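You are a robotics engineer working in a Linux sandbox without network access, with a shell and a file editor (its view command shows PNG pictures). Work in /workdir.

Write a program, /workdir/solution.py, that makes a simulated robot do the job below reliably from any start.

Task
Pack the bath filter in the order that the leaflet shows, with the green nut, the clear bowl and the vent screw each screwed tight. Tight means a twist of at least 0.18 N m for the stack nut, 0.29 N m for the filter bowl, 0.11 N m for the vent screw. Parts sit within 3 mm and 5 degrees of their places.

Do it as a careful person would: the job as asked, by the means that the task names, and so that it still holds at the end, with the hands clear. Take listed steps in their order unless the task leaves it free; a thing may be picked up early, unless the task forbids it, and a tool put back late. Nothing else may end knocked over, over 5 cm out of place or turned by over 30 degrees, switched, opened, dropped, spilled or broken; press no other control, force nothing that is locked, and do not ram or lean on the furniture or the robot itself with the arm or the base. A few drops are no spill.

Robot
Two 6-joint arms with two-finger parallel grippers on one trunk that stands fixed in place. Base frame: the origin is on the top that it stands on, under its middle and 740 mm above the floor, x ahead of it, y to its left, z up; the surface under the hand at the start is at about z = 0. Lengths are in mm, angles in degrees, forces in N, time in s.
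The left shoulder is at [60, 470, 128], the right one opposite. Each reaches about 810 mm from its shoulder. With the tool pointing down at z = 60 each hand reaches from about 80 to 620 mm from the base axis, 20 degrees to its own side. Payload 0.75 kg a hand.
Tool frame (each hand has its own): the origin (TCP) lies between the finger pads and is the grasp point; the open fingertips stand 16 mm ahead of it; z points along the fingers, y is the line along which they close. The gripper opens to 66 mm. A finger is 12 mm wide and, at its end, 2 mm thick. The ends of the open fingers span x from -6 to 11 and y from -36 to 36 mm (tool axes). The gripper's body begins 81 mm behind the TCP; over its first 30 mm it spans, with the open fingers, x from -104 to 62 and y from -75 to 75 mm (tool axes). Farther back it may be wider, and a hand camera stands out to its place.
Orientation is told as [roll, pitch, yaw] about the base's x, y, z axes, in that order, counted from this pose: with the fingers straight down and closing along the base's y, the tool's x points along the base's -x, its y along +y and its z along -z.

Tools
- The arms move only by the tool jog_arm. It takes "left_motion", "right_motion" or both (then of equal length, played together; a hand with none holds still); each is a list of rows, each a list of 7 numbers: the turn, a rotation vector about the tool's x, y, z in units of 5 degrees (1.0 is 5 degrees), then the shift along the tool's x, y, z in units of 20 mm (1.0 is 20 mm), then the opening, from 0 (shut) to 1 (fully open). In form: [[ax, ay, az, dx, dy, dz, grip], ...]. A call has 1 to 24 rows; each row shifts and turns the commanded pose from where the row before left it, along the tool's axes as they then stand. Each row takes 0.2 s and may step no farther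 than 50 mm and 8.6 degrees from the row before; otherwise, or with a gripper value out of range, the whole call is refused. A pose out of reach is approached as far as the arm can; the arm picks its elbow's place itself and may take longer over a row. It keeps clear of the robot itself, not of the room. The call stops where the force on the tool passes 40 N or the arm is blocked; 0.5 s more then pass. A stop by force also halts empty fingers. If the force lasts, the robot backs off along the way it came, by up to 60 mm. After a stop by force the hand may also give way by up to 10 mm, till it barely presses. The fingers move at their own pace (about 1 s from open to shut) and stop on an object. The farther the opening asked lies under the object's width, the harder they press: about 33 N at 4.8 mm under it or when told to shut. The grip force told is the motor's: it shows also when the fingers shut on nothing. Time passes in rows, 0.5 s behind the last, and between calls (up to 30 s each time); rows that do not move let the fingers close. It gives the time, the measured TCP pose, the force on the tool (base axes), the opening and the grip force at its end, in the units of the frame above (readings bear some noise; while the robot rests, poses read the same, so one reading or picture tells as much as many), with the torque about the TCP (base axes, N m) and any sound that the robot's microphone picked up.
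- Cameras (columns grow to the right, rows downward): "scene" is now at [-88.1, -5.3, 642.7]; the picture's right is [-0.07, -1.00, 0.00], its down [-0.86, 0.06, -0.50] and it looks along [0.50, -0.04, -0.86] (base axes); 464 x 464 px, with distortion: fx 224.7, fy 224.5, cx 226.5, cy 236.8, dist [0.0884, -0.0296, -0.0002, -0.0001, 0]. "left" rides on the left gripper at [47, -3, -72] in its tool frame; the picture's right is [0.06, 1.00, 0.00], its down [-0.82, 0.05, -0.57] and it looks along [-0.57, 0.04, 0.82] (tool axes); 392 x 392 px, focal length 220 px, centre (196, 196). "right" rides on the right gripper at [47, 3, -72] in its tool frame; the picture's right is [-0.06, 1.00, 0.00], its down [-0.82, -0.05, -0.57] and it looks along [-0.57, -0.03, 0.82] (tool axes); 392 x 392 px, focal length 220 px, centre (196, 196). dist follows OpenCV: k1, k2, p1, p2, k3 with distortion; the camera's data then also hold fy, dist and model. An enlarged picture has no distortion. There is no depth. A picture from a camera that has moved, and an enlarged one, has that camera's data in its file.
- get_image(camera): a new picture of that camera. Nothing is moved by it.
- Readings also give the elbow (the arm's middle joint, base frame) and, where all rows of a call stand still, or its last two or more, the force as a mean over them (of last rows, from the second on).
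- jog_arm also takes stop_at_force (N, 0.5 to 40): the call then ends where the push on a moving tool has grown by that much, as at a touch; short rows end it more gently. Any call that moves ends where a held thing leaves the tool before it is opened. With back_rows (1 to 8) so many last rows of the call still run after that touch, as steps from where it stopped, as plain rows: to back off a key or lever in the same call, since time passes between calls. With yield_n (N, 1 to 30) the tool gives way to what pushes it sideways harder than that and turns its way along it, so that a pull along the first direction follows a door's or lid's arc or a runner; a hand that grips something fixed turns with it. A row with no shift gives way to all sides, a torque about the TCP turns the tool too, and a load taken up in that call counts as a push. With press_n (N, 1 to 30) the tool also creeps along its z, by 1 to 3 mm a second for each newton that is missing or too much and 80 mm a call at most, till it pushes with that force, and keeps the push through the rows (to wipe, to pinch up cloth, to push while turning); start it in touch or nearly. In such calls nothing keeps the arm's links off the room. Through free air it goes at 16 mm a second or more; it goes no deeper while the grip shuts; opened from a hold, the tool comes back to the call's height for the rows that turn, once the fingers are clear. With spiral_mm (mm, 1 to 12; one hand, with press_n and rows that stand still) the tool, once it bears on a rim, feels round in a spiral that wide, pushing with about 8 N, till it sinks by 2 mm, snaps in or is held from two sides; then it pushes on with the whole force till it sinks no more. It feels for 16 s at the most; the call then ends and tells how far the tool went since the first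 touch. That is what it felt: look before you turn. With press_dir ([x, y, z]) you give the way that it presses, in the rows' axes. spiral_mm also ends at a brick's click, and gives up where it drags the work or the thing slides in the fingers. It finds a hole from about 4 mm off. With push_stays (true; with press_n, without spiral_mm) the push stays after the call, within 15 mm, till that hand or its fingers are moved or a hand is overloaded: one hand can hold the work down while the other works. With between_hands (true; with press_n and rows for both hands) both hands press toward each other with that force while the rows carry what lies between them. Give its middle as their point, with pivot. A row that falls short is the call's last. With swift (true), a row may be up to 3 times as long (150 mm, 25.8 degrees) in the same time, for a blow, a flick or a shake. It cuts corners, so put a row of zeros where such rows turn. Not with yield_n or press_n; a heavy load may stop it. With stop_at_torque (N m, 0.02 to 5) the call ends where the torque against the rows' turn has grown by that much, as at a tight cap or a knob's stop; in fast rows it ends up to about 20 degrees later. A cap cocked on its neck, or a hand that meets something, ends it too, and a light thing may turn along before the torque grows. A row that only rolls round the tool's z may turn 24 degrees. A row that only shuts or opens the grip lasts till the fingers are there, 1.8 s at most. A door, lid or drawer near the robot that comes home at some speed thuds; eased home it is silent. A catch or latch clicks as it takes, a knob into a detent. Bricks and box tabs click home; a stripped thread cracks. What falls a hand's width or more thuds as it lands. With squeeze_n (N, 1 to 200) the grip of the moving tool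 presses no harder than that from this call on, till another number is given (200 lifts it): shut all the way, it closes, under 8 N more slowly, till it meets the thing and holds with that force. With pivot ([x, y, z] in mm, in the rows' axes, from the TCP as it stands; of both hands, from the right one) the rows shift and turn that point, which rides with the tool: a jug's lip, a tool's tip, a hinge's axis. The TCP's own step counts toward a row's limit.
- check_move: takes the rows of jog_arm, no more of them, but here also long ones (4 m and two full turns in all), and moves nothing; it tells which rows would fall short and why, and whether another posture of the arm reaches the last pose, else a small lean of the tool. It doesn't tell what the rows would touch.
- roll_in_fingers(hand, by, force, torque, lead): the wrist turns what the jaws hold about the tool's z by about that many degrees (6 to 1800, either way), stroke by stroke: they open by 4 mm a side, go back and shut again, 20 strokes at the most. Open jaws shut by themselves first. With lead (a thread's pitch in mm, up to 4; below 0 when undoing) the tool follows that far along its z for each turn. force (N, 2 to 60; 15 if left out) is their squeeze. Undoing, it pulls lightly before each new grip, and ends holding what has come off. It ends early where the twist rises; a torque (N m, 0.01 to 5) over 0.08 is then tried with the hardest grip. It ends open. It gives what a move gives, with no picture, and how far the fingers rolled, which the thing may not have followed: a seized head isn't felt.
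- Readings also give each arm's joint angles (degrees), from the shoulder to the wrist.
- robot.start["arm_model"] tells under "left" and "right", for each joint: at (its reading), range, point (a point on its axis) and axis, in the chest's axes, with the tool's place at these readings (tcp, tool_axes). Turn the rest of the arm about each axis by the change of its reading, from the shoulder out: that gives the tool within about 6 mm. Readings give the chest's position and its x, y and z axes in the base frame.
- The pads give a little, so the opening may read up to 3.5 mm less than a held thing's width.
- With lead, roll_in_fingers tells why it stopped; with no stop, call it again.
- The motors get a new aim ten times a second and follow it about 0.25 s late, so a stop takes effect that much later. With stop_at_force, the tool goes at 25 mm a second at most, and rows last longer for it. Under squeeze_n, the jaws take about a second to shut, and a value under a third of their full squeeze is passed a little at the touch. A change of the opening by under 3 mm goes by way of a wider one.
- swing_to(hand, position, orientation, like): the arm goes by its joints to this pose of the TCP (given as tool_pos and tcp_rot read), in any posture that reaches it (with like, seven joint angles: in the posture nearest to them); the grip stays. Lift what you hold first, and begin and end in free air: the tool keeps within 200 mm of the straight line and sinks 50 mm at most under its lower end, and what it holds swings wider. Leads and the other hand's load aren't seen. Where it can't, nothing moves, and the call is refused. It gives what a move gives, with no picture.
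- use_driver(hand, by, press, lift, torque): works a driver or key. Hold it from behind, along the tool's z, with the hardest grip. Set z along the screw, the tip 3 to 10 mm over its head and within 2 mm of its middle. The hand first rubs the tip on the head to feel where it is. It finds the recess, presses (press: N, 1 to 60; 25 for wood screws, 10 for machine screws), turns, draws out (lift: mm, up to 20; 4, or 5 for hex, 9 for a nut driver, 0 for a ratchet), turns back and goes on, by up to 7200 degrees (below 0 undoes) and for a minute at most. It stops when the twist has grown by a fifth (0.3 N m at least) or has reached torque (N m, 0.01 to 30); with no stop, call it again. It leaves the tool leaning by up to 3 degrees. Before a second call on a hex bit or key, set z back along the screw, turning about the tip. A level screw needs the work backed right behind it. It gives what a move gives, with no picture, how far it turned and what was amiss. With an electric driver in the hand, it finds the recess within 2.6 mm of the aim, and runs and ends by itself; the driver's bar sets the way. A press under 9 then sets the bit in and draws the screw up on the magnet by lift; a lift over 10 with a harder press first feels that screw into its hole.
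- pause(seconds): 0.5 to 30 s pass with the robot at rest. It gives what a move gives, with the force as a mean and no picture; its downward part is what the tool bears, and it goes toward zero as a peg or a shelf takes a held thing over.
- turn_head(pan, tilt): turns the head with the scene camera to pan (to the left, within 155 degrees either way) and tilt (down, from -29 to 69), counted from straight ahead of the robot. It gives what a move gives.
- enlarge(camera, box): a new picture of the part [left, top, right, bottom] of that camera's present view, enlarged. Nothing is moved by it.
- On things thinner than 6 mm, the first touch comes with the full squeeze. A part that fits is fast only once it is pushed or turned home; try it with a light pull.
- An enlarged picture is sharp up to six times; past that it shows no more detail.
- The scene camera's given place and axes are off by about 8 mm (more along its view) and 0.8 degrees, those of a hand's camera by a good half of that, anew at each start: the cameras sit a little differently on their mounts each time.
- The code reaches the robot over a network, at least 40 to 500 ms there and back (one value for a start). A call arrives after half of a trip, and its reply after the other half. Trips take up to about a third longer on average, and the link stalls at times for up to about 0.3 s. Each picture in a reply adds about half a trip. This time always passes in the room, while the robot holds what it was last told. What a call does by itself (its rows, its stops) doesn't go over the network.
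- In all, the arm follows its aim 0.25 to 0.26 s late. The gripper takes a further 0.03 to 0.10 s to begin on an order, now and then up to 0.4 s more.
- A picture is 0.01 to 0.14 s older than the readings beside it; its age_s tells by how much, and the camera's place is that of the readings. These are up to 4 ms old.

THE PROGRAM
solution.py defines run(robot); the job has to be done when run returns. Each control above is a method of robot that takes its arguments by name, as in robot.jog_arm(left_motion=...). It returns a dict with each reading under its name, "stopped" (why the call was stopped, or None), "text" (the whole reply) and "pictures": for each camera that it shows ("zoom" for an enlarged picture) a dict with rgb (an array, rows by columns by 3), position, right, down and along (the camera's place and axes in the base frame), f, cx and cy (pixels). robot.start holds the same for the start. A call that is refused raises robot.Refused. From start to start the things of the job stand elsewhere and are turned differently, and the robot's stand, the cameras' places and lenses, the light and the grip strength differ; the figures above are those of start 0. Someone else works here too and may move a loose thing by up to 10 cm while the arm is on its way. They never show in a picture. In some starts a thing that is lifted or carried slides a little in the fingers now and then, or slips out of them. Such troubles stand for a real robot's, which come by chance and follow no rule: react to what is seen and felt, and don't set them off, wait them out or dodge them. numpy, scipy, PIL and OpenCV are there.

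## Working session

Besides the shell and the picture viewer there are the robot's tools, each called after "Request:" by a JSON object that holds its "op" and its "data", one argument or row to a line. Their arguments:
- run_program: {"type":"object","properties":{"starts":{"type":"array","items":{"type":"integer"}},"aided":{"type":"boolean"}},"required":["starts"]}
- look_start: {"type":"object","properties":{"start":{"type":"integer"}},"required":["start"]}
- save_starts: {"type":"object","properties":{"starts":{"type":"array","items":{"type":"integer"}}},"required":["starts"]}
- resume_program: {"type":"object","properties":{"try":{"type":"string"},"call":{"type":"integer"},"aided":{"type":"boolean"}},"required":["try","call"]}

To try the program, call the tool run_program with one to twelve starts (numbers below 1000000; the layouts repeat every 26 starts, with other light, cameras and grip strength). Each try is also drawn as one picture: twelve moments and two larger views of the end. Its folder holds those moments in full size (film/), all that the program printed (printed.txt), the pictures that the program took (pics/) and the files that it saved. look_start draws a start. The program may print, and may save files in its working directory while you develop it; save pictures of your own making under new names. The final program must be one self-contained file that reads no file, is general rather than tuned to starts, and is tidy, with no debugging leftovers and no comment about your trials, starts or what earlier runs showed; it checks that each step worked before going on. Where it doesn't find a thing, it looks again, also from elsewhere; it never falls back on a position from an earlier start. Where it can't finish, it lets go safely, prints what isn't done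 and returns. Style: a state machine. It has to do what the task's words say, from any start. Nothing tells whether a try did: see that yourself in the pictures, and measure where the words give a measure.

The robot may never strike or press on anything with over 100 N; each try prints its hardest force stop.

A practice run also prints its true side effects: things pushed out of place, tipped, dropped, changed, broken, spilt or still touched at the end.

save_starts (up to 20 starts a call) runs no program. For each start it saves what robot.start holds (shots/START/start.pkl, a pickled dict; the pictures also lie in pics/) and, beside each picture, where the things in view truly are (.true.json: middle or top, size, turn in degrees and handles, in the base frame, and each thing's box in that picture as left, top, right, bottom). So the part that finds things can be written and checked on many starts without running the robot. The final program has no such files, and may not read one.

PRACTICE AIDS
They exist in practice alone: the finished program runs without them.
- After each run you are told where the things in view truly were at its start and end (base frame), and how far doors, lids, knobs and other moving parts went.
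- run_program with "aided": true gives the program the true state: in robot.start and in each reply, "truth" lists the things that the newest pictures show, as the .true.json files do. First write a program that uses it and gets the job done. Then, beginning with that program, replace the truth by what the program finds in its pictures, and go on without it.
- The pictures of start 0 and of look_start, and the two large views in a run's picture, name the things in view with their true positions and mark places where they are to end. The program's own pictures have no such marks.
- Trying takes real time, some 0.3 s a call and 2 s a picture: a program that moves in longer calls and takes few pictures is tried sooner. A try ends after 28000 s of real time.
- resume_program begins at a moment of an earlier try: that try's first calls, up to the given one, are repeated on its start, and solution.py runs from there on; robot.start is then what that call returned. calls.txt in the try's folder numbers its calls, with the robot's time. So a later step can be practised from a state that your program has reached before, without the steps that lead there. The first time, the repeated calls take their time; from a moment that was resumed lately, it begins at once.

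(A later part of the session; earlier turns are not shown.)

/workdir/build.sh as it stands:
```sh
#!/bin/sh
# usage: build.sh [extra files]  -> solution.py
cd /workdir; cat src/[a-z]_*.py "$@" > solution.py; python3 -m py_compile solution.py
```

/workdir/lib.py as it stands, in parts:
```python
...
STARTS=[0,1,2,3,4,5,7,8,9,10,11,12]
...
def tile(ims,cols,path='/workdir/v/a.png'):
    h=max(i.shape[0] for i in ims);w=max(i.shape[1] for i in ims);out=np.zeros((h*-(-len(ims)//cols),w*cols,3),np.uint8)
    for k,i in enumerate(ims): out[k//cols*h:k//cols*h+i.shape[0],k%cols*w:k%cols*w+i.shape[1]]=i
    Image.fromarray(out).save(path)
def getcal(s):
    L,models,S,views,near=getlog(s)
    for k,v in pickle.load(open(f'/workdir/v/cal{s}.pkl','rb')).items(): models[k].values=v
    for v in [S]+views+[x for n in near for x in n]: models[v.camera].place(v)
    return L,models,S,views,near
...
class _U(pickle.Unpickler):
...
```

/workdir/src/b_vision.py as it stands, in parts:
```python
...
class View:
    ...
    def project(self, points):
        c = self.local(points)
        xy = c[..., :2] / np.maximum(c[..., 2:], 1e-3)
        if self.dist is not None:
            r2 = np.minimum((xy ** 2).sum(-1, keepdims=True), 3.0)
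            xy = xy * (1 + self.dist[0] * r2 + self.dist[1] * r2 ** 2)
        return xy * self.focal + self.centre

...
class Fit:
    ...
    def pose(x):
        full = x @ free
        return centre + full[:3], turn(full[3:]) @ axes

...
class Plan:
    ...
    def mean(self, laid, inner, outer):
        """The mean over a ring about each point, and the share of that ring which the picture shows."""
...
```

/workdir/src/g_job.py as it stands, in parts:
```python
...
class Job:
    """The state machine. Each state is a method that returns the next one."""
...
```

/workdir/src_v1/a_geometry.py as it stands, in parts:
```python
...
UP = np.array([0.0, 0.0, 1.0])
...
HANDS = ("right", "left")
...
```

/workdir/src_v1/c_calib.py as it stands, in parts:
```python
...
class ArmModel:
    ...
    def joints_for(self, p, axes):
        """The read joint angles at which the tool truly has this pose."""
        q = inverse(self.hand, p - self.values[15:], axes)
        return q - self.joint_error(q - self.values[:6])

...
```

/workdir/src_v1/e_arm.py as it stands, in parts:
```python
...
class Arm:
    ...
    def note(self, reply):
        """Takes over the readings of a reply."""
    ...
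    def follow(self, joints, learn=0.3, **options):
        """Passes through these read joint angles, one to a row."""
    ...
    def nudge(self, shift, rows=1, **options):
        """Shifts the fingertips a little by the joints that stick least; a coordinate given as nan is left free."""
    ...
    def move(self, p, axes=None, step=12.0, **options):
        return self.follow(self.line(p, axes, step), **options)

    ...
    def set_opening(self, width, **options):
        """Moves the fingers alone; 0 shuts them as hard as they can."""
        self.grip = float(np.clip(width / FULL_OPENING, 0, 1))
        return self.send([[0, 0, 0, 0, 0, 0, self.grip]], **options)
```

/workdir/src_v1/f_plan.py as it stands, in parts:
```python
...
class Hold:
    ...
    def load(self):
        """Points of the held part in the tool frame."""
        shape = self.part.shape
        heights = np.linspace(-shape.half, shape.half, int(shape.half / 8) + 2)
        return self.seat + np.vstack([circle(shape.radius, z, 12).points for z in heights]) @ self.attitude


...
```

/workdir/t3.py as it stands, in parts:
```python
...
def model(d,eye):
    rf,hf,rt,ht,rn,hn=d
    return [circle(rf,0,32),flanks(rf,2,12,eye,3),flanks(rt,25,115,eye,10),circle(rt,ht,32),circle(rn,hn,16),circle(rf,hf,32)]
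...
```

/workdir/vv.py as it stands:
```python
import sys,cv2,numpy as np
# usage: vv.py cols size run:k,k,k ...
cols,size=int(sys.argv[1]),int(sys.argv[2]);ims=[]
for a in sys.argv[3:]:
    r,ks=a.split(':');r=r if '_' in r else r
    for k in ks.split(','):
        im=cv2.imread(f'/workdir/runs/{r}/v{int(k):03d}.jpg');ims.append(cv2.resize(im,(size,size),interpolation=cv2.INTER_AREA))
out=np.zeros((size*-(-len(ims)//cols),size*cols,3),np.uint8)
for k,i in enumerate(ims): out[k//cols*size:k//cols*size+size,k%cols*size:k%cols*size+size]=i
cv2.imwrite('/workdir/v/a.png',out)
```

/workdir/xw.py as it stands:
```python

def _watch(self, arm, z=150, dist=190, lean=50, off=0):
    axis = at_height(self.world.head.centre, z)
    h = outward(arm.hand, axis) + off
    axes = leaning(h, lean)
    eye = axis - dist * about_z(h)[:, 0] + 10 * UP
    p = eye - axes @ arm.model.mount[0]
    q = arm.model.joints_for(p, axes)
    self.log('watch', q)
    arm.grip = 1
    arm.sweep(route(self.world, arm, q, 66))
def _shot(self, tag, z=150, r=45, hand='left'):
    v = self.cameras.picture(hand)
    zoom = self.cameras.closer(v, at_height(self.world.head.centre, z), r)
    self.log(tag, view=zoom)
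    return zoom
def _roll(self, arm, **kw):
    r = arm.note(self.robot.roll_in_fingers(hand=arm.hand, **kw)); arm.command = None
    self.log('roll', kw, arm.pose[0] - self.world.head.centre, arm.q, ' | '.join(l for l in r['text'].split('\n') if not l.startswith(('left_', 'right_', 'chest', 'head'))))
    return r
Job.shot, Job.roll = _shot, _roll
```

View /workdir/v/a.png

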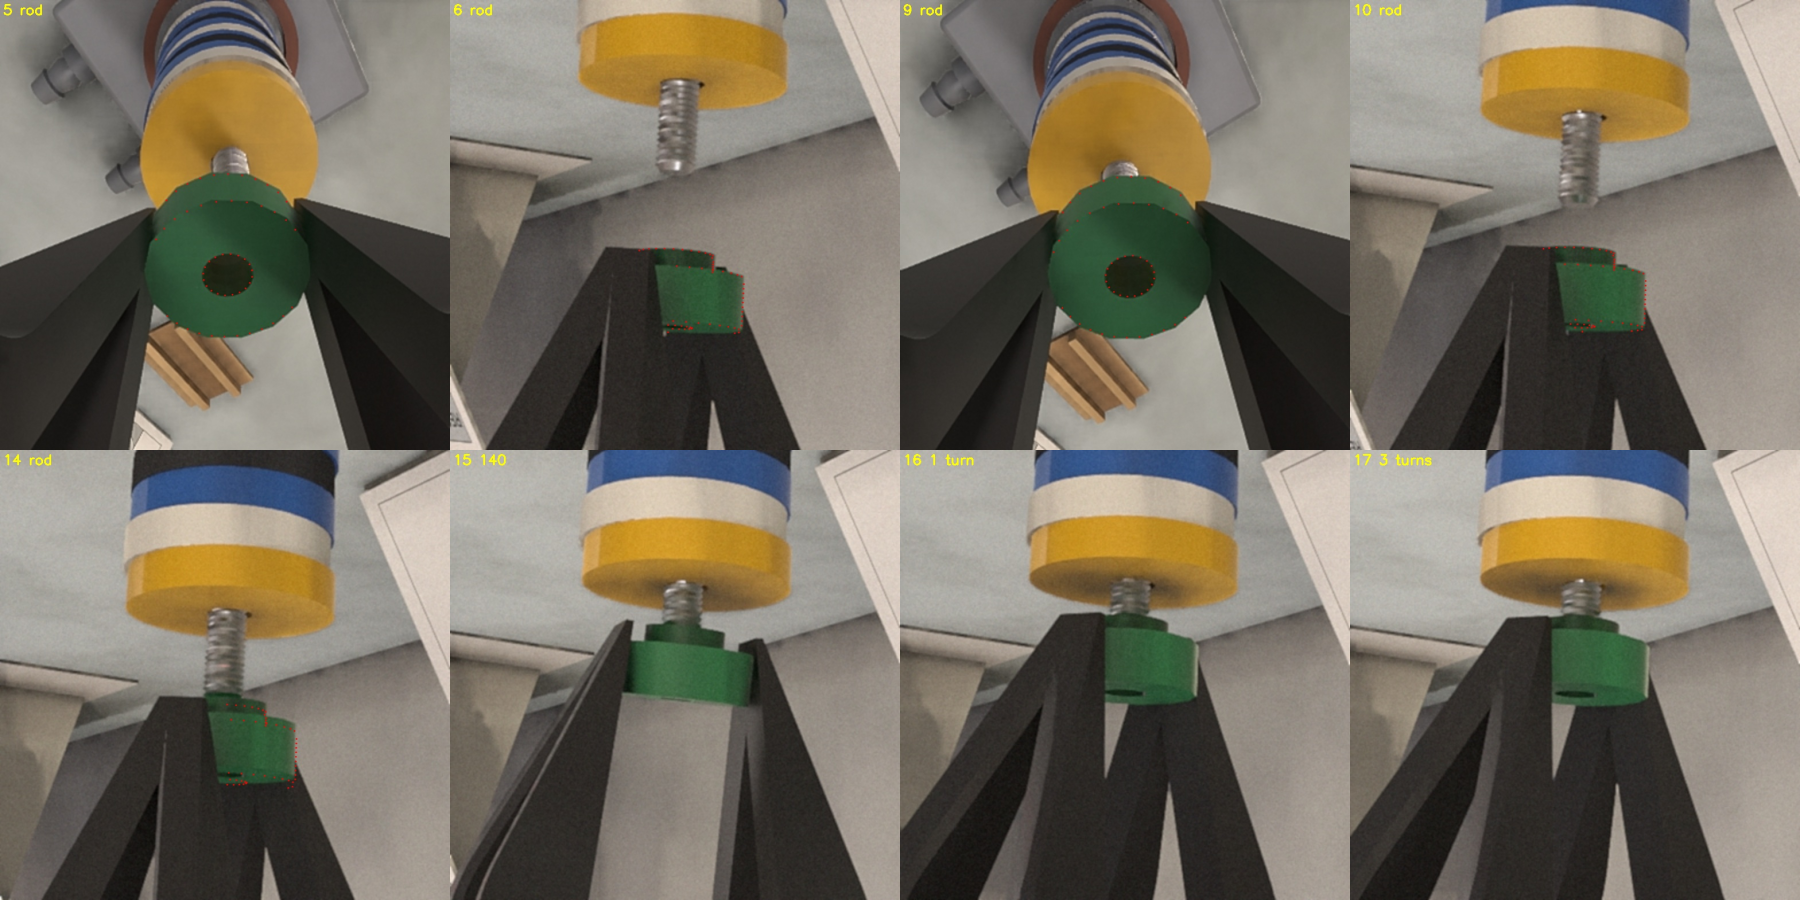

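```bash
cd /workdir && grep -E '^(36[6-9]|37[5-9]|384|387) ' runs/024_start3/replies.txt | sed -E 's/right_//g; s/mean force=\[[^]]*\]//; s/width.*joint//' | cut -c1-250; python - <<'E'
exec(open('/workdir/lib.py').read())
j,n,k=_U(open('/workdir/runs/021_start3/s0350_choose.pkl','rb')).load()
for h in HANDS: print(j.arms[h].trim)
E
```

```text
366 jog_arm {'motion': 3} tool_pos=[315.6, 2.1, 165.9] tcp_rot=[1.2, -4.3, 60.6] force=[2.2, 3.8, 4.9] moment=[-0.29, 0.01, -0.03]  angles=[61.1, 35.7, 0.0, 48.9, 1.2, 91.2, 0.5]
367 jog_arm {'motion': 1} tool_pos=[315.9, 0.8, 167.0] tcp_rot=[1.2, -4.0, 60.6] force=[-7.0, -12.8, -5.8] moment=[0.24, -0.03, 0.02]  angles=[61.0, 35.7, 0.0, 48.6, 1.2, 91.7, 0.5]
368 jog_arm {'motion': 1} tool_pos=[315.6, 0.8, 167.3] tcp_rot=[1.2, -3.9, 60.6] force=[-5.0, -8.4, -4.5] moment=[-0.04, 0.08, 0.01]  angles=[61.1, 35.7, 0.0, 48.6, 1.2, 91.8, 0.5]
369 jog_arm {'motion': 1} tool_pos=[315.9, 2.4, 170.3] tcp_rot=[1.2, -4.4, 60.6] force=[-9.4, -16.7, -6.5] moment=[0.26, -0.11, 0.02]  angles=[61.1, 35.7, 0.0, 48.0, 1.2, 91.8, 0.5]
375 jog_arm {'motion': 1} tool_pos=[316.0, 1.6, 173.0] tcp_rot=[1.2, -4.4, 60.5] force=[-2.4, -4.6, -3.3] moment=[0.12, -0.03, -0.01]  angles=[61.1, 35.7, 0.0, 47.5, 1.2, 92.5, 0.5]
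376 jog_arm {'motion': 1} tool_pos=[316.0, 1.2, 173.1] tcp_rot=[1.2, -4.3, 60.5] force=[-2.3, -4.1, -3.3] moment=[0.21, -0.09, -0.04]  angles=[61.0, 35.7, 0.0, 47.5, 1.2, 92.6, 0.5]
377 jog_arm {'motion': 1} tool_pos=[316.1, 1.2, 173.2] tcp_rot=[1.2, -4.3, 60.5] force=[8.1, 13.5, 4.3] moment=[-0.21, 0.16, 0.0]  angles=[61.0, 35.7, 0.0, 47.4, 1.2, 92.6, 0.5]
378 jog_arm {'motion': 1} tool_pos=[316.0, 1.2, 173.2] tcp_rot=[1.2, -4.3, 60.5] force=[1.5, 4.5, -1.7] moment=[0.11, -0.05, 0.0]  angles=[61.0, 35.7, 0.0, 47.5, 1.2, 92.5, 0.5]
379 jog_arm {'motion': 5} tool_pos=[316.6, 0.7, 163.2] tcp_rot=[1.2, -4.4, 60.4] force=[8.8, 17.1, 12.7] moment=[-0.26, 0.03, -0.02]  angles=[61.0, 35.2, 0.0, 50.4, 1.1, 90.0, 0.5]
384 jog_arm {'motion': 7, 'press_n': 4} tool_pos=[315.3, -1.3, 153.6] tcp_rot=[1.7, 3.6, -78.7] force=[4.4, 7.7, 14.5] moment=[-0.38, 0.12, 0.03]  angles=[61.0, 34.9, 0.0, 52.6, 1.1, 88.5, 139.8]
387 roll_in_fingers {'hand': 'right', 'by': 360, 'force': 15, 'torque': 0.2, 'lead': 2} tool_pos=[312.7, -2.9, 152.7] tcp_rot=[-1.2, 3.5, -114.3] force=[8.6, 16.3, 9.8] moment=[-0.37, -0.03, 0.02]  angles=[61.1, 34.6, 0.0, 53.4, 1.4, 88.6, 175.3]
[[-0.18 -0.15  0.08 -0.07 -0.15 -0.17]
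 [-0.15 -0.06  0.35  0.14 -0.2  -0.01]]
[[-0.06 -0.2   0.16 -0.06 -0.1  -0.16]
 [ 0.12 -0.15  0.21  0.03  0.04  0.09]]
```

```bash
cd /workdir && cat >> xw.py <<'E'
def _spin(self, arm, q6, pace=8.0, drop=0.0, **kw):
    q0 = arm.q.copy(); n = int(abs(q6 - q0[5]) / pace) + 1
    p, axes = arm.pose
    q1 = arm.model.joints_for(p - drop * UP, axes) if drop else q0.copy()
    q1[5] = q6
    return arm.follow([q0 + (q1 - q0) * (k + 1) / n for k in range(n)], learn=0, **kw)
def _tw(self, tag, arm, r):
    self.log(tag, arm.pose[0] - self.world.head.centre, 'q6', arm.q[5], 'M', arm.moment @ arm.pose[1][:, 2], 'w', arm.opening, r[arm.hand + '_grip_force'], r[arm.hand + '_contact_force'])
Job.spin, Job.tw = _spin, _tw
E
cat > x3.py <<'E'
RESUME='/workdir/runs/021_start3/s0350_choose.pkl'; STATE='exp'
def exp(self):
    arm = self.arms['right']
    for a in self.arms.values(): a.note(self.robot.start); a.command = None
    arm.grip = 0
    z = 146.0
    for k in range(8):
        arm.set_opening(38)
        self.spin(arm, -150)
        p, axes = arm.pose
        goal = self.world.head.centre + (z + 2) * UP - 9 * axes[:, 2]
        arm.nudge(goal - p)
        self.tw('back', arm, arm.set_opening(0))
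        r = self.spin(arm, 150, drop=1.5, stop_at_torque=0.1); self.tw('fore', arm, r)
        self.shot('stroke %d' % k, 140, 35)
        z = max(z - 1.5, 138)
        if r['stopped']: break
    for k in range(12):
        if arm.q[5] > 160: break
        r = self.spin(arm, arm.q[5] + 3, pace=1.5); self.tw('more', arm, r)
        if abs(arm.moment[2]) > 0.35: break
    self.shot('end', 140, 35)
Job.exp = exp
E
./build.sh devrun.py xw.py x3.py
```

```text
(no output)
```

Request:
{"op": "resume_program", "data": {
  "try": "024_start3",
  "call": 384
}}

```text
start 3: the program ran to its end; ended at 661 s after 51 calls; force stops 0; side effects: filter nut is still touched; picture: runs/025_start3/film.png
truly, at the start (base frame, mm): seal ring middle [425.0, 150.0, 14.0], turned -90.0 degrees; grid disc middle [309.0, 132.0, 4.0], turned -33.0 degrees; felt pad middle [366.0, -343.0, 4.0], turned -133.0 degrees; grid disc middle [175.0, 55.0, 4.0], turned -161.0 degrees; carbon pad middle [350.0, -226.0, 4.0], turned 9.0 degrees; grid disc middle [273.0, 225.0, 4.0], turned -17.0 degrees; felt pad middle [231.0, -121.0, 4.0], turned -81.0 degrees; grid disc middle [352.0, -107.0, 4.0], turned 28.0 degrees; carbon pad middle [387.0, 48.0, 4.0], turned -54.0 degrees; grid disc middle [399.0, 255.0, 4.0], turned 171.0 degrees; felt pad middle [65.0, -207.0, 4.0], turned 105.0 degrees; press disc middle [155.0, -99.0, 4.0], turned 123.0 degrees; stack nut middle [424.0, -39.0, 7.0], turned -90.0 degrees; filter bowl middle [246.0, -200.0, 65.0], turned -96.0 degrees; vent screw middle [94.0, 94.0, 11.0], turned -25.0 degrees; trial strip middle [283.0, 345.0, 14.0], turned -89.0 degrees
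truly, at the end (base frame, mm): seal ring middle [314.0, 1.0, 32.0], turned -72.0 degrees; grid disc middle [315.0, 0.0, 64.0], turned -22.0 degrees; felt pad middle [315.0, 0.0, 119.0], turned -109.0 degrees; grid disc middle [315.0, 0.0, 48.0], turned -130.0 degrees; carbon pad middle [315.0, 0.0, 72.0], turned 8.0 degrees; grid disc middle [315.0, 0.0, 111.0], turned -37.0 degrees; felt pad middle [315.0, 0.0, 56.0], turned -51.0 degrees; grid disc middle [315.0, 0.0, 95.0], turned 45.0 degrees; carbon pad middle [315.0, 0.0, 103.0], turned 28.0 degrees; grid disc middle [315.0, 0.0, 80.0], turned 157.0 degrees; felt pad middle [315.0, 0.0, 87.0], turned 74.0 degrees; press disc middle [315.0, 1.0, 127.0], turned 118.0 degrees; stack nut middle [315.0, 0.0, 143.0], turned 148.0 degrees; filter bowl middle [246.0, -200.0, 65.0], turned -96.0 degrees; vent screw middle [94.0, 94.0, 11.0], turned -25.0 degrees; trial strip middle [249.0, 342.0, 14.0], turned -93.0 degrees
ended at step 12
```

```bash
cd /workdir && cut -c1-200 runs/025_start3/log.txt; python vv.py 5 360 025_start3:$(seq -s, 1 $(ls runs/025_start3/v*.jpg | wc -l))
```

```text
 350  545.5 == exp 12
 356  558.7 back [ -0.46  -0.41 154.63] q6 -149.84 M 0.05 w 26.60 31.00 (11.80, 20.40, 6.80)
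 358  572.0 fore [ -0.76  -0.1  153.82] q6 149.54 M -0.09 w 26.60 30.90 (-2.20, -2.90, 0.80)
 360    0.0 stroke 0 [v1]
 365  585.2 back [ -0.96  -0.7  154.11] q6 -149.86 M -0.05 w 24.80 31.10 (0.00, 1.80, 0.70)
 367  598.1 fore [ -0.65  -0.79 153.51] q6 149.75 M -0.11 w 24.80 31.20 (1.00, 3.80, 0.80)
 369    0.0 stroke 1 [v2]
 374  610.8 back [ -0.26  -0.2  154.71] q6 -150.19 M -0.01 w 26.60 31.20 (-5.70, -9.90, -1.40)
 376  623.4 fore [ -0.95   0.23 152.3 ] q6 149.53 M 0.00 w 24.80 30.70 (8.80, 15.60, 8.70)
 378    0.0 stroke 2 [v3]
 383  636.6 back [ -0.04  -0.17 152.19] q6 -149.79 M -0.00 w 27.00 30.80 (1.70, 3.90, 0.80)
 384 STOP jog_arm stopped in row 16 (right hand): the torque grew by the amount asked; the commanded pose is now the measured one
 384  643.3 fore [ -0.63  -1.55 150.48] q6 -32.48 M 0.09 w 26.30 31.20 (3.90, 5.20, 3.10)
 386    0.0 stroke 3 [v4]
 388  646.0 more [ -0.73  -1.55 150.48] q6 -30.20 M -0.07 w 26.30 31.60 (-1.80, -3.50, -0.50)
 389  647.2 more [ -0.73  -1.55 150.48] q6 -28.06 M -0.08 w 26.30 30.90 (8.50, 17.20, 7.70)
 390  648.5 more [ -0.73  -1.55 150.48] q6 -25.95 M -0.09 w 26.30 31.10 (-1.90, -3.20, 0.70)
 391  649.8 more [ -0.83  -1.55 150.38] q6 -23.64 M -0.13 w 26.30 30.80 (-3.00, -5.70, -0.20)
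 392  651.1 more [ -0.83  -1.55 150.38] q6 -21.34 M -0.09 w 26.30 31.60 (-9.50, -15.90, -4.90)
 393  652.4 more [ -0.83  -1.55 150.38] q6 -19.24 M -0.09 w 26.30 30.40 (9.00, 15.70, 7.40)
 394  653.6 more [ -0.93  -1.55 150.38] q6 -17.25 M -0.12 w 26.30 30.90 (-2.20, -1.20, -0.10)
 395  654.9 more [ -0.93  -1.55 150.38] q6 -14.83 M -0.11 w 26.30 30.60 (1.30, 2.80, 0.30)
 396  656.2 more [ -1.03  -1.55 150.38] q6 -12.40 M -0.12 w 26.30 31.50 (-0.70, 1.20, -0.60)
 397  657.5 more [ -1.03  -1.55 150.38] q6 -9.94 M -0.11 w 26.30 30.80 (-2.40, -2.90, 0.30)
 398  658.7 more [ -1.12  -1.55 150.38] q6 -7.62 M -0.08 w 26.30 30.90 (-2.50, -4.50, 0.10)
 399  660.0 more [ -1.12  -1.65 150.38] q6 -4.80 M -0.06 w 26.30 31.00 (-6.90, -13.50, -3.60)
 401    0.0 end [v5]
```

View /workdir/v/a.png

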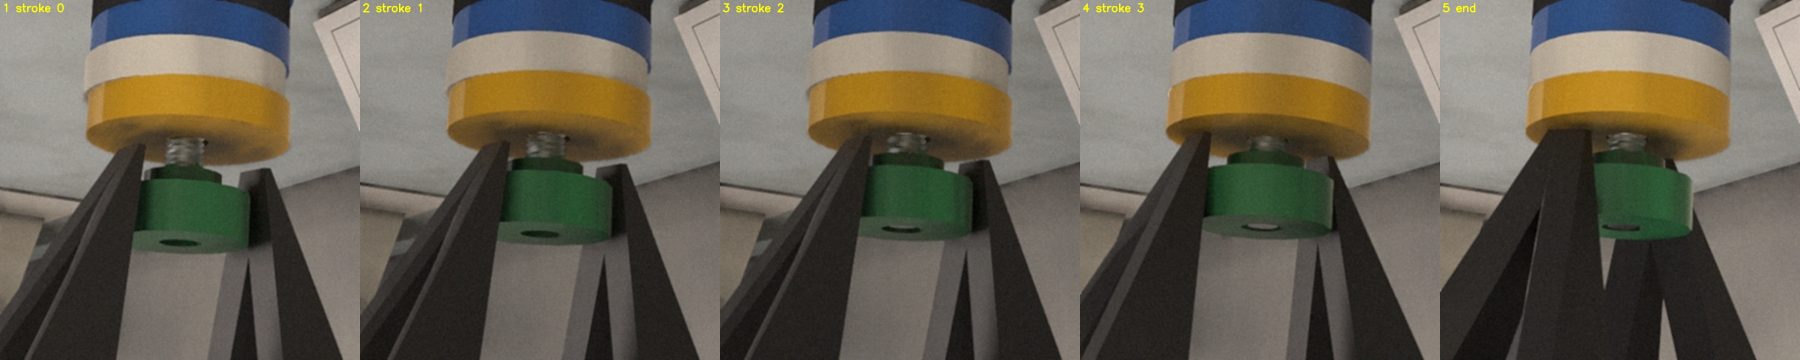

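```bash
cd /workdir && cat > x3.py <<'E'
RESUME='/workdir/runs/021_start3/s0350_choose.pkl'; STATE='exp'
def exp(self):
    arm = self.arms['right']
    for a in self.arms.values(): a.note(self.robot.start); a.command = None
    arm.grip = 0
    z = 145.0
    for k in range(8):
        arm.set_opening(38)
        p, axes = arm.pose
        goal = self.world.head.centre + z * UP - 13 * axes[:, 2]
        arm.nudge(goal - p)
        self.spin(arm, -150)
        arm.nudge(goal - arm.pose[0])
        self.tw('back', arm, arm.set_opening(0))
        r = self.spin(arm, 150, drop=1.0, stop_at_torque=0.1); self.tw('fore', arm, r)
        z = max(z - 1.04, 140)
        if r['stopped']: break
    self.shot('stroke %d' % k, 140, 35)
    for k in range(40):
        if arm.q[5] > 160:
            arm.set_opening(38); self.spin(arm, 0); arm.set_opening(0)
        r = self.spin(arm, arm.q[5] + 4 + abs(arm.moment[2]) * 8, pace=1.5); self.tw('more', arm, r)
        if 'crack' in r['text']: self.log(r['text'][-200:]); break
    self.shot('end', 140, 35)
Job.exp = exp
E
./build.sh devrun.py xw.py x3.py
```

```text
(no output)
```

Request:
{"op": "resume_program", "data": {
  "try": "025_start3",
  "call": 435
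}}

```text
start 3: the program ran to its end; ended at 830 s after 79 calls; force stops 0; side effects: filter nut is still touched; picture: runs/026_start3/film.png
truly, at the start (base frame, mm): seal ring middle [425.0, 150.0, 14.0], turned -90.0 degrees; grid disc middle [309.0, 132.0, 4.0], turned -33.0 degrees; felt pad middle [366.0, -343.0, 4.0], turned -133.0 degrees; grid disc middle [175.0, 55.0, 4.0], turned -161.0 degrees; carbon pad middle [350.0, -226.0, 4.0], turned 9.0 degrees; grid disc middle [273.0, 225.0, 4.0], turned -17.0 degrees; felt pad middle [231.0, -121.0, 4.0], turned -81.0 degrees; grid disc middle [352.0, -107.0, 4.0], turned 28.0 degrees; carbon pad middle [387.0, 48.0, 4.0], turned -54.0 degrees; grid disc middle [399.0, 255.0, 4.0], turned 171.0 degrees; felt pad middle [65.0, -207.0, 4.0], turned 105.0 degrees; press disc middle [155.0, -99.0, 4.0], turned 123.0 degrees; stack nut middle [424.0, -39.0, 7.0], turned -90.0 degrees; filter bowl middle [246.0, -200.0, 65.0], turned -96.0 degrees; vent screw middle [94.0, 94.0, 11.0], turned -25.0 degrees; trial strip middle [283.0, 345.0, 14.0], turned -89.0 degrees
truly, at the end (base frame, mm): seal ring middle [314.0, 1.0, 32.0], turned -72.0 degrees; grid disc middle [316.0, 0.0, 64.0], turned -28.0 degrees; felt pad middle [315.0, 1.0, 120.0], turned -137.0 degrees; grid disc middle [315.0, 0.0, 48.0], turned -134.0 degrees; carbon pad middle [315.0, 0.0, 72.0], turned 2.0 degrees; grid disc middle [315.0, 0.0, 112.0], turned -59.0 degrees; felt pad middle [315.0, 0.0, 56.0], turned -56.0 degrees; grid disc middle [315.0, 0.0, 96.0], turned 36.0 degrees; carbon pad middle [315.0, 0.0, 104.0], turned 13.0 degrees; grid disc middle [315.0, 0.0, 80.0], turned 150.0 degrees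; felt pad middle [315.0, 0.0, 88.0], turned 66.0 degrees; press disc middle [315.0, 1.0, 127.0], turned 90.0 degrees; stack nut middle [315.0, 0.0, 138.0], turned -33.0 degrees; filter bowl middle [246.0, -200.0, 65.0], turned -96.0 degrees; vent screw middle [94.0, 94.0, 11.0], turned -25.0 degrees; trial strip middle [249.0, 342.0, 14.0], turned -93.0 degrees
ended at step 12
```

```bash
cd /workdir && tail -3 runs/025_start3/calls.txt; cut -c1-100 runs/026_start3/log.txt
```

```text
433 660.0 s jog_arm
434 660.2 s get_image
435 660.4 s enlarge
 350  660.4 == exp 12
 356  670.8 back [ -0.07  -0.43 160.18] q6 -150.08 M -0.02 w 25.20 31.10 (-0.20, -1.00, 0.30)
 358  685.0 fore [ -1.26  -0.12 159.57] q6 149.50 M -0.12 w 25.20 31.00 (0.20, 2.60, 0.00)
 364  698.5 back [ -2.24  -1.49 155.37] q6 -150.02 M 0.06 w 26.60 31.00 (-1.70, -4.30, -0.10)
 366  713.0 fore [ -1.14  -0.88 154.87] q6 149.91 M -0.03 w 25.20 31.60 (-3.50, -8.80, -1.60)
 372  726.7 back [ -0.84  -0.79 155.77] q6 -150.53 M -0.02 w 26.30 30.80 (7.20, 14.40, 5.20)
 374  736.8 fore [ -1.24  -0.47 154.26] q6 149.50 M -0.04 w 25.20 31.10 (4.10, 6.30, 0.40)
 380  750.2 back [ -1.33  -1.16 152.46] q6 -150.34 M 0.08 w 27.00 30.70 (3.60, 6.60, -0.50)
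 381 STOP jog_arm stopped in row 24 (right hand): the torque grew by the amount asked; the commanded
 381  760.1 fore [ -1.42  -1.25 151.36] q6 26.47 M 0.11 w 25.20 31.00 (2.40, 5.30, 2.80)
 383    0.0 stroke 3 [v1]
 385  762.9 more [ -1.42  -1.25 151.26] q6 30.43 M -0.05 w 25.20 31.00 (8.10, 16.40, 6.40)
 386  764.2 more [ -1.41  -1.25 151.16] q6 34.23 M -0.10 w 25.20 31.40 (3.30, 7.00, 2.50)
 387  765.5 more [ -1.51  -1.25 151.16] q6 37.62 M -0.17 w 25.20 31.00 (3.90, 7.40, 2.30)
 388  766.9 more [ -1.51  -1.15 151.16] q6 41.14 M -0.20 w 25.20 30.90 (8.30, 18.10, 7.00)
 389  768.4 more [ -1.61  -1.15 151.16] q6 44.82 M -0.16 w 25.20 31.20 (8.30, 15.60, 6.80)
 390  769.9 more [ -1.6   -1.15 151.16] q6 48.43 M -0.20 w 25.20 31.10 (4.90, 10.10, 5.60)
 391  771.4 more [ -1.7   -1.05 151.16] q6 52.37 M -0.22 w 25.20 31.30 (3.00, 4.30, 1.00)
 392  772.8 more [ -1.8   -1.05 151.16] q6 56.35 M -0.18 w 25.20 31.20 (6.00, 11.10, 1.30)
 393  774.3 more [ -1.8   -0.95 151.17] q6 60.33 M -0.18 w 25.20 31.20 (7.60, 15.10, 5.70)
 394  775.8 more [ -1.79  -0.95 151.16] q6 63.68 M -0.25 w 25.60 31.00 (2.20, 3.80, 0.60)
 395  777.3 more [ -1.79  -0.95 151.17] q6 67.80 M -0.24 w 25.60 31.10 (6.70, 13.60, 4.20)
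 396  778.8 more [ -1.89  -0.85 151.17] q6 71.56 M -0.23 w 25.60 31.00 (6.40, 12.90, 4.40)
 397  780.2 more [ -1.89  -0.85 151.17] q6 75.25 M -0.33 w 25.60 30.70 (5.60, 11.60, 2.80)
 398  781.9 more [ -1.89  -0.85 151.17] q6 79.83 M -0.28 w 25.60 31.20 (7.20, 12.90, 3.70)
 399  783.4 more [ -1.88  -0.75 151.17] q6 84.31 M -0.28 w 25.60 30.90 (8.80, 17.10, 8.10)
 400  784.9 more [ -1.88  -0.75 151.17] q6 88.77 M -0.20 w 25.60 31.00 (6.50, 14.10, 5.00)
 401  786.3 more [ -1.88  -0.75 151.17] q6 92.81 M -0.22 w 25.60 31.00 (7.30, 12.70, 4.50)
 402  787.8 more [ -1.88  -0.55 151.17] q6 97.15 M -0.24 w 25.60 31.10 (8.10, 14.70, 6.20)
 403  789.3 more [ -1.88  -0.55 151.17] q6 101.33 M -0.20 w 25.60 30.70 (5.60, 11.80, 3.40)
 404  790.8 more [ -1.88  -0.55 151.06] q6 105.37 M -0.20 w 25.60 31.40 (5.50, 11.40, 2.90)
 405  792.2 more [ -1.78  -0.55 151.07] q6 109.49 M -0.20 w 25.60 31.10 (6.30, 12.70, 4.90)
 406  793.7 more [ -1.78  -0.44 151.06] q6 113.55 M -0.19 w 25.60 31.20 (6.80, 12.10, 3.50)
 407  795.2 more [ -1.78  -0.44 151.06] q6 117.71 M -0.22 w 25.60 31.10 (6.30, 11.10, 3.10)
 408  796.7 more [ -1.68  -0.44 150.96] q6 122.05 M -0.20 w 25.60 31.20 (7.40, 13.60, 4.10)
 409  798.2 more [ -1.68  -0.44 150.96] q6 126.28 M -0.19 w 25.60 30.70 (6.00, 12.60, 3.00)
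 410  799.6 more [ -1.68  -0.44 150.96] q6 130.43 M -0.20 w 25.60 31.20 (6.70, 12.60, 3.10)
 411  801.1 more [ -1.68  -0.44 150.96] q6 134.77 M -0.20 w 25.60 30.90 (0.80, 0.20, 0.20)
 412  802.6 more [ -1.58  -0.44 150.86] q6 139.16 M -0.16 w 25.60 31.30 (7.50, 14.50, 6.30)
 413  804.1 more [ -1.58  -0.44 150.86] q6 143.18 M -0.15 w 25.60 31.00 (2.30, 3.30, -0.50)
 414  805.5 more [ -1.48  -0.44 150.86] q6 147.15 M -0.17 w 25.60 30.60 (0.90, 2.70, 0.40)
 415  807.0 more [ -1.48  -0.54 150.76] q6 151.50 M -0.16 w 25.20 31.40 (6.30, 13.60, 4.70)
 416  808.5 more [ -1.48  -0.54 150.76] q6 155.92 M -0.11 w 25.20 30.80 (6.50, 14.70, 5.10)
 417  810.0 more [ -1.48  -0.54 150.66] q6 159.89 M -0.14 w 25.20 30.70 (7.10, 12.80, 4.40)
 418  811.5 more [ -1.48  -0.54 150.66] q6 164.18 M -0.14 w 25.20 31.30 (7.30, 13.80, 4.70)
 422  820.6 more [ -0.99   0.66 151.85] q6 0.38 M -0.52 w 26.60 31.20 (2.70, 4.30, -0.20)
 423  822.7 more [ -0.79   0.66 151.85] q6 5.72 M -0.43 w 27.00 31.00 (1.20, 0.80, -0.20)
 424  824.7 more [ -0.59   0.66 151.95] q6 11.07 M -0.34 w 26.60 30.70 (5.30, 10.60, 3.20)
 425  826.4 more [  0.21   0.76 151.95] q6 15.94 M -0.31 w 26.60 30.80 (4.00, 6.60, 0.90)
 426  828.1 more [  0.61   0.87 152.05] q6 20.77 M -0.16 w 25.90 30.60 (4.70, 9.20, 1.80)
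 427  829.6 more [  1.31   1.07 152.05] q6 25.32 M -0.09 w 25.60 31.30 (4.50, 10.40, 3.00)
 429    0.0 end [v2]
```

```bash
cd /workdir && cat > x3.py <<'E'
RESUME='/workdir/runs/021_start3/s0350_choose.pkl'; STATE='exp'
def exp(self):
    arm = self.arms['right']
    for a in self.arms.values(): a.note(self.robot.start); a.command = None
    arm.grip = 0
    z = 145.0
    for k in range(8):
        arm.set_opening(38)
        p, axes = arm.pose
        goal = self.world.head.centre + z * UP - 16.5 * axes[:, 2]
        arm.nudge(goal - p)
        self.spin(arm, -150)
        for _ in range(3):
            if abs((goal - arm.pose[0])[2]) > 0.8: arm.nudge(goal - arm.pose[0])
        self.tw('back', arm, arm.set_opening(0))
        r = self.spin(arm, 150, drop=1.0, stop_at_torque=0.1); self.tw('fore', arm, r)
        z = max(z - 1.04, 140)
        if r['stopped']: break
    self.shot('stroke %d' % k, 140, 35)
    for k in range(24):
        if arm.q[5] > 160 or k == 14:
            arm.set_opening(38); self.spin(arm, 0); arm.set_opening(0)
        r = self.spin(arm, arm.q[5] + 3 + abs(arm.moment[2]) * 8, pace=1.5); self.tw('more', arm, r)
        if k % 3 == 0: self.shot('own %d %.0f' % (k, arm.q[5]), 142, 22, 'right')
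        if 'crack' in r['text']: self.log(r['text'][-200:]); break
    arm.set_opening(66)
    arm.move(arm.pose[0] + 14 * UP); self.spin(arm, -30)
    for w in (66, 54, 44, 34, 24):
        arm.set_opening(w); v = self.shot('w %d' % w, 155, 45)
        p, axes = arm.pose
        self.log(arm.opening, v.project(np.array([p + axes @ [x, y * arm.opening / 2, zz] for y in (-1, 1) for x, zz in ((3, 16), (3, 20))])).ravel(), v.project(self.world.head.centre + 131.4 * UP))
Job.exp = exp
E
./build.sh devrun.py xw.py x3.py
```

```text
(no output)
```

Request:
{"op": "resume_program", "data": {
  "try": "025_start3",
  "call": 435
}}

```text
start 3: the program ran to its end; ended at 842 s after 107 calls; force stops 0; side effects: none; picture: runs/027_start3/film.png
truly, at the start (base frame, mm): seal ring middle [425.0, 150.0, 14.0], turned -90.0 degrees; grid disc middle [309.0, 132.0, 4.0], turned -33.0 degrees; felt pad middle [366.0, -343.0, 4.0], turned -133.0 degrees; grid disc middle [175.0, 55.0, 4.0], turned -161.0 degrees; carbon pad middle [350.0, -226.0, 4.0], turned 9.0 degrees; grid disc middle [273.0, 225.0, 4.0], turned -17.0 degrees; felt pad middle [231.0, -121.0, 4.0], turned -81.0 degrees; grid disc middle [352.0, -107.0, 4.0], turned 28.0 degrees; carbon pad middle [387.0, 48.0, 4.0], turned -54.0 degrees; grid disc middle [399.0, 255.0, 4.0], turned 171.0 degrees; felt pad middle [65.0, -207.0, 4.0], turned 105.0 degrees; press disc middle [155.0, -99.0, 4.0], turned 123.0 degrees; stack nut middle [424.0, -39.0, 7.0], turned -90.0 degrees; filter bowl middle [246.0, -200.0, 65.0], turned -96.0 degrees; vent screw middle [94.0, 94.0, 11.0], turned -25.0 degrees; trial strip middle [283.0, 345.0, 14.0], turned -89.0 degrees
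truly, at the end (base frame, mm): seal ring middle [314.0, 1.0, 32.0], turned -72.0 degrees; grid disc middle [315.0, 0.0, 64.0], turned -22.0 degrees; felt pad middle [315.0, 0.0, 120.0], turned -109.0 degrees; grid disc middle [315.0, 0.0, 48.0], turned -130.0 degrees; carbon pad middle [315.0, 1.0, 72.0], turned 8.0 degrees; grid disc middle [315.0, 0.0, 112.0], turned -37.0 degrees; felt pad middle [315.0, 0.0, 56.0], turned -51.0 degrees; grid disc middle [315.0, 0.0, 96.0], turned 45.0 degrees; carbon pad middle [315.0, 0.0, 104.0], turned 28.0 degrees; grid disc middle [315.0, 0.0, 80.0], turned 157.0 degrees; felt pad middle [315.0, 0.0, 88.0], turned 74.0 degrees; press disc middle [315.0, 1.0, 127.0], turned 118.0 degrees; stack nut middle [315.0, 0.0, 138.0], turned -42.0 degrees; filter bowl middle [246.0, -200.0, 65.0], turned -96.0 degrees; vent screw middle [94.0, 94.0, 11.0], turned -25.0 degrees; trial strip middle [249.0, 342.0, 14.0], turned -93.0 degrees
ended at step 12
```

```bash
cd /workdir && cut -c1-90 runs/027_start3/log.txt | grep -v own; python vv.py 5 360 027_start3:$(seq -s, 1 $(ls runs/027_start3/v*.jpg | wc -l))
```

```text
 350  660.4 == exp 12
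 358  672.4 back [ -0.89  -0.87 164.38] q6 -150.12 M -0.01 w 25.20 30.90 (-6.50, -11.70, -
 360  685.4 fore [ -1.28  -0.76 163.37] q6 149.55 M -0.07 w 24.80 31.00 (-7.70, -13.40, -4
 365  697.9 back [ -1.76  -1.53 160.07] q6 -150.23 M -0.02 w 27.00 30.60 (-2.20, -1.50, 0.
 367  711.2 fore [ -1.46  -1.43 160.36] q6 149.49 M -0.02 w 25.60 31.30 (-4.60, -7.10, -1.
 374  725.5 back [ -0.66  -1.21 159.16] q6 -149.87 M -0.01 w 27.00 31.10 (-2.10, -3.50, 0.
 376  739.2 fore [ -1.26  -0.81 159.25] q6 149.53 M -0.07 w 27.00 30.90 (-0.20, -0.10, 1.1
 381  751.2 back [ -1.95  -1.9  158.04] q6 -150.14 M 0.05 w 25.60 31.30 (5.20, 11.20, 2.20
 383  762.6 fore [ -1.25  -2.1  158.34] q6 149.52 M -0.02 w 24.80 31.10 (6.00, 10.80, 3.90
 391  777.7 back [ -1.85  -1.9  158.14] q6 -150.41 M 0.01 w 26.60 30.80 (4.80, 8.80, 1.50)
 392 STOP jog_arm stopped in row 11 (right hand): the torque grew by the amount asked; the
 392  781.6 fore [ -3.25  -0.41 158.63] q6 -82.16 M 0.31 w 27.00 30.60 (3.60, 9.20, 5.30)
 394    0.0 stroke 4 [v1]
 396  784.6 more [ -3.05  -0.5  158.63] q6 -79.75 M -0.49 w 27.00 30.90 (9.20, 15.00, 8.00
 399  786.8 more [ -3.55  -0.01 158.73] q6 -75.55 M -0.43 w 27.40 31.20 (0.70, -2.00, -0.1
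 400  788.5 more [ -3.75   0.59 159.03] q6 -71.23 M -0.36 w 27.00 30.20 (0.50, -1.50, 0.20
 401  790.0 more [ -3.75   0.9  159.12] q6 -67.27 M -0.29 w 27.00 31.20 (0.40, -0.90, 0.70
 404  791.9 more [ -3.95   1.2  159.22] q6 -63.33 M -0.25 w 26.60 30.80 (0.00, -1.60, -0.4
 405  793.4 more [ -3.65   1.2  159.32] q6 -59.20 M -0.15 w 25.90 30.40 (1.00, 1.70, 1.30)
 406  794.7 more [ -3.76   2.   159.62] q6 -55.12 M -0.02 w 25.20 30.90 (6.30, 12.40, 3.30
 409  796.5 more [ -3.76   2.19 159.72] q6 -53.70 M -0.27 w 25.20 31.20 (2.20, 1.80, -0.10
 410  798.0 more [ -3.76   2.49 159.82] q6 -51.55 M -0.56 w 25.20 31.10 (7.50, 12.00, 4.80
 411  799.6 more [ -3.66   3.1  159.52] q6 -48.06 M -0.63 w 25.60 30.80 (4.70, 5.10, 0.60)
 414  802.1 more [ -3.76   3.8  159.62] q6 -43.98 M -0.69 w 25.90 31.50 (2.50, 3.20, -0.60
 415  803.9 more [ -3.56   4.8  160.11] q6 -39.51 M -0.67 w 26.30 30.70 (-1.80, -4.90, -5.
 416  805.9 more [ -3.06   6.3  160.21] q6 -34.19 M -0.55 w 26.60 30.90 (4.10, 4.50, -3.10
 419  808.3 more [ -1.57   8.01 160.62] q6 -27.47 M -0.14 w 25.90 31.70 (9.90, 17.90, 3.90
 423  813.6 more [  1.92   5.32 160.81] q6 0.24 M -0.52 w 25.60 31.00 (3.20, 2.80, 0.90)
 424  815.3 more [  3.12   6.12 161.21] q6 4.85 M -0.47 w 25.60 30.90 (9.60, 15.30, 7.90)
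 427  817.6 more [  4.52   6.23 161.51] q6 10.84 M -0.07 w 25.20 30.30 (2.50, 4.00, -0.50)
 428  818.9 more [  6.22   6.64 161.51] q6 13.95 M -0.11 w 23.80 31.20 (7.70, 12.20, 3.70)
 429  820.1 more [  8.01   7.44 161.71] q6 17.24 M -0.04 w 22.30 30.90 (7.60, 11.30, 2.60)
 432  822.0 more [  8.81   7.15 162.01] q6 19.80 M -0.18 w 22.00 30.70 (0.30, 1.10, -0.10)
 433  823.4 more [ 10.01   7.55 162.01] q6 22.59 M -0.24 w 21.20 30.80 (-1.30, -4.90, -5.9
 434  824.9 more [ 16.68   7.97 163.72] q6 27.76 M 0.03 w 0.00 22.70 (6.80, 10.70, 2.40)
 437 STOP jog_arm stopped in row 1 (right hand): the held thing left the tool; the command
 437  826.2 more [ 17.78   6.47 163.72] q6 27.69 M 0.04 w 0.00 22.10 (1.80, 2.10, 0.90)
 439  828.4 more [ 17.88   7.18 163.51] q6 30.64 M -0.04 w 0.00 22.20 (3.60, 5.20, -0.10)
 445    0.0 w 66 [v10]
 445    0.0 65.50 [392.95 242.9  396.67 226.77 154.96 176.4  159.72 158.55] [201.09  95.86
 448    0.0 w 54 [v11]
 448    0.0 53.60 [377.43 239.79 381.32 223.48 182.72 184.68 187.46 166.97] [201.09  95.86
 451    0.0 w 44 [v12]
 451    0.0 43.60 [359.2  235.08 363.15 218.66 200.91 190.33 205.55 172.76] [201.09  95.86
 454    0.0 w 34 [v13]
 454    0.0 33.50 [345.32 231.98 349.39 215.41 223.79 197.38 228.39 179.93] [201.09  95.86
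 457    0.0 w 24 [v14]
 457    0.0 23.80 [327.39 227.72 331.52 211.03 241.09 203.19 245.6  185.88] [201.09  95.86
```

View /workdir/v/a.png

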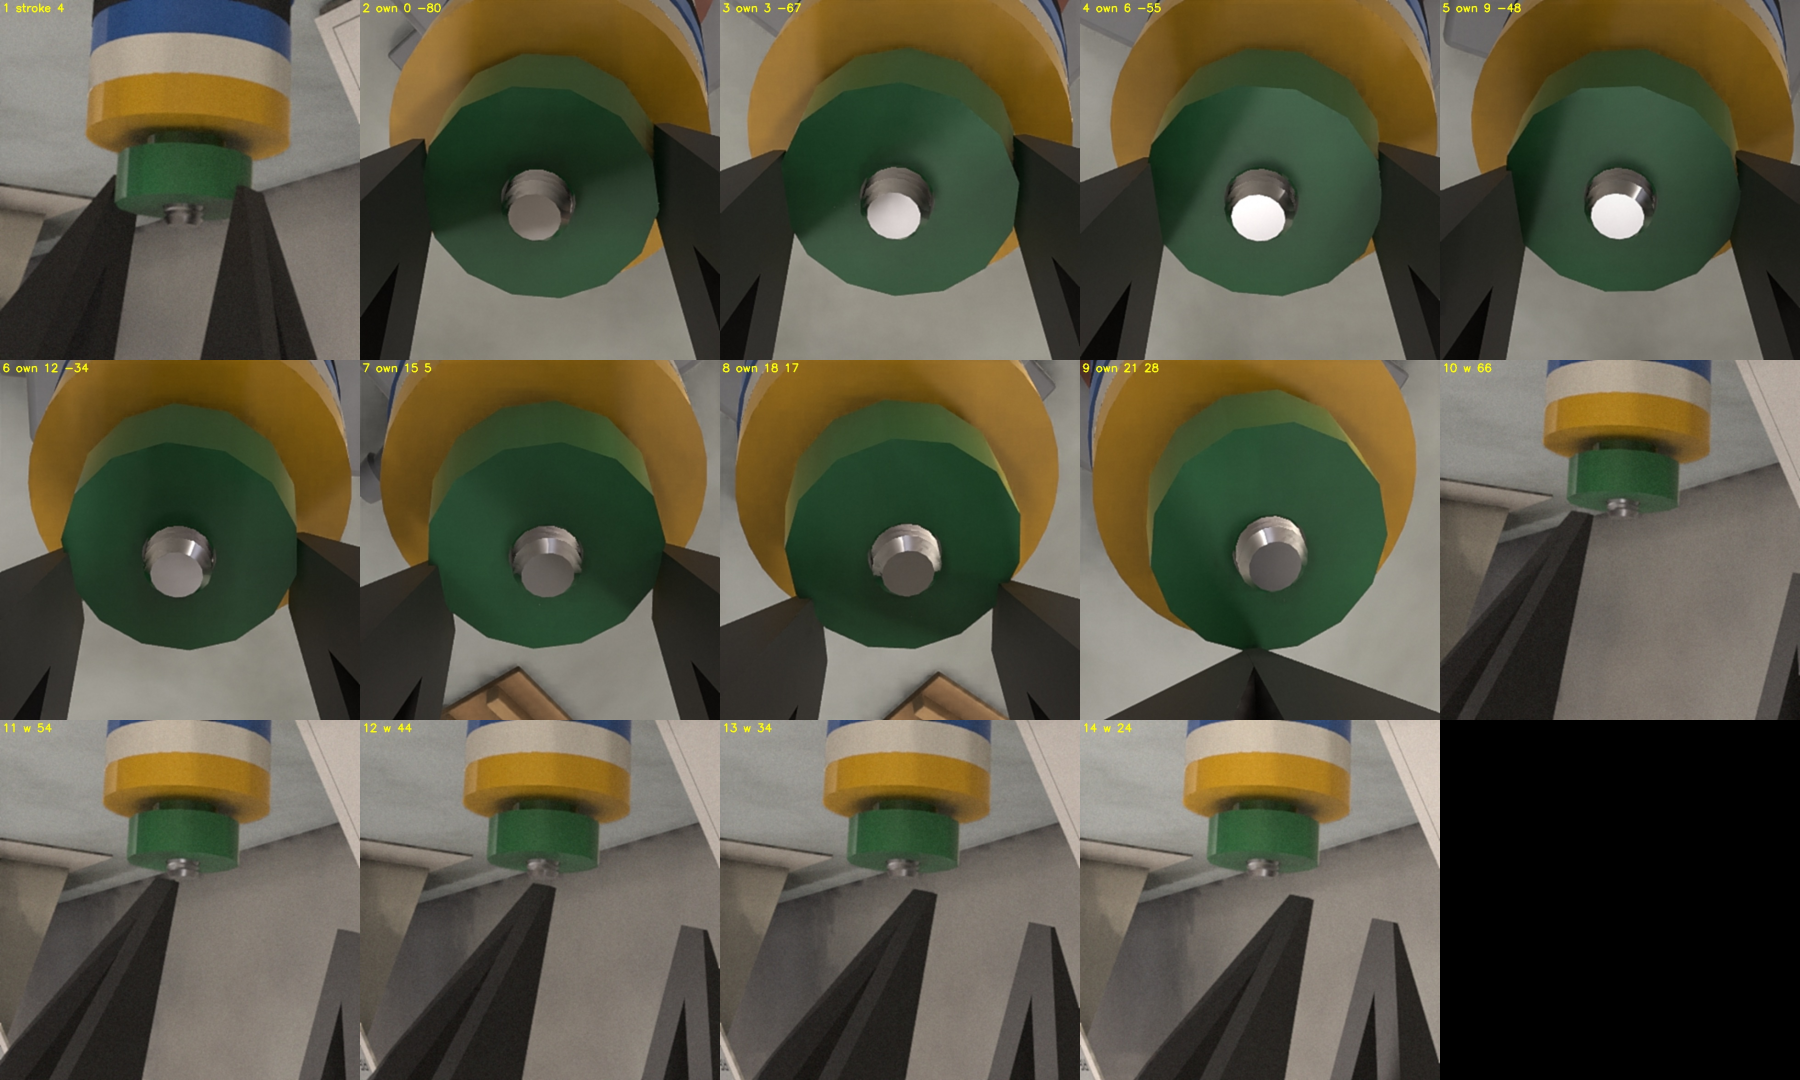

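```bash
cd /workdir && cat > t14.py <<'E'
exec(open('lib.py').read())
ims=[]
for s in STARTS:
    L,models,S,views,near=getcal(s)
    for h in HANDS:
        vs=[v for v in views if v.camera==h];v=vs[0]
        im=np.max([x.rgb.mean(2) for x in vs],0);K=8
        big=cv2.resize(im,None,fx=K,fy=K,interpolation=cv2.INTER_CUBIC)
        p,ax=v.tool;pts=[]
        for side in(-1,1):
            u=v.project(p+ax@[8.4,side*v.opening/2,17]);a,b=(u*K-10*K).astype(int)
            w=big[b:b+20*K,a:a+20*K];lo,hi=np.percentile(w,[8,80]);m=w<(lo+hi)/2
            yy,xx=np.nonzero(m);k=np.argmax(-side*xx-yy);uv=np.array([a+xx[k]+.5,b+yy[k]+.5])/K
            pts.append(v.axes@np.r_[(uv-v.centre)/v.focal,1]@ax)
            if s in(0,3) : ims.append(cv2.resize(np.dstack([w]*3).clip(0,255).astype(np.uint8),(200,200)))
        e=(v.eye-p)@ax;t=np.linalg.lstsq(np.array([-pts[0],pts[1]]).T,[0,v.opening,0],rcond=None)[0]
        print(s,h[0],e+(t[0]*pts[0]+t[1]*pts[1])/2,'mount',models[h].values[9:12],'foot',models[h].values[15:],v.opening)
tile(ims,8)
E
python t14.py
```

```text
Traceback (most recent call last):
  File "/workdir/t14.py", line 4, in <module>
    L,models,S,views,near=getcal(s)
                          ~~~~~~^^^
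  File "<string>", line 34, in getcal
  File "<string>", line 10, in getlog
FileNotFoundError: [Errno 2] No such file or directory: '/workdir/runs/015_start0/log.pkl'
```

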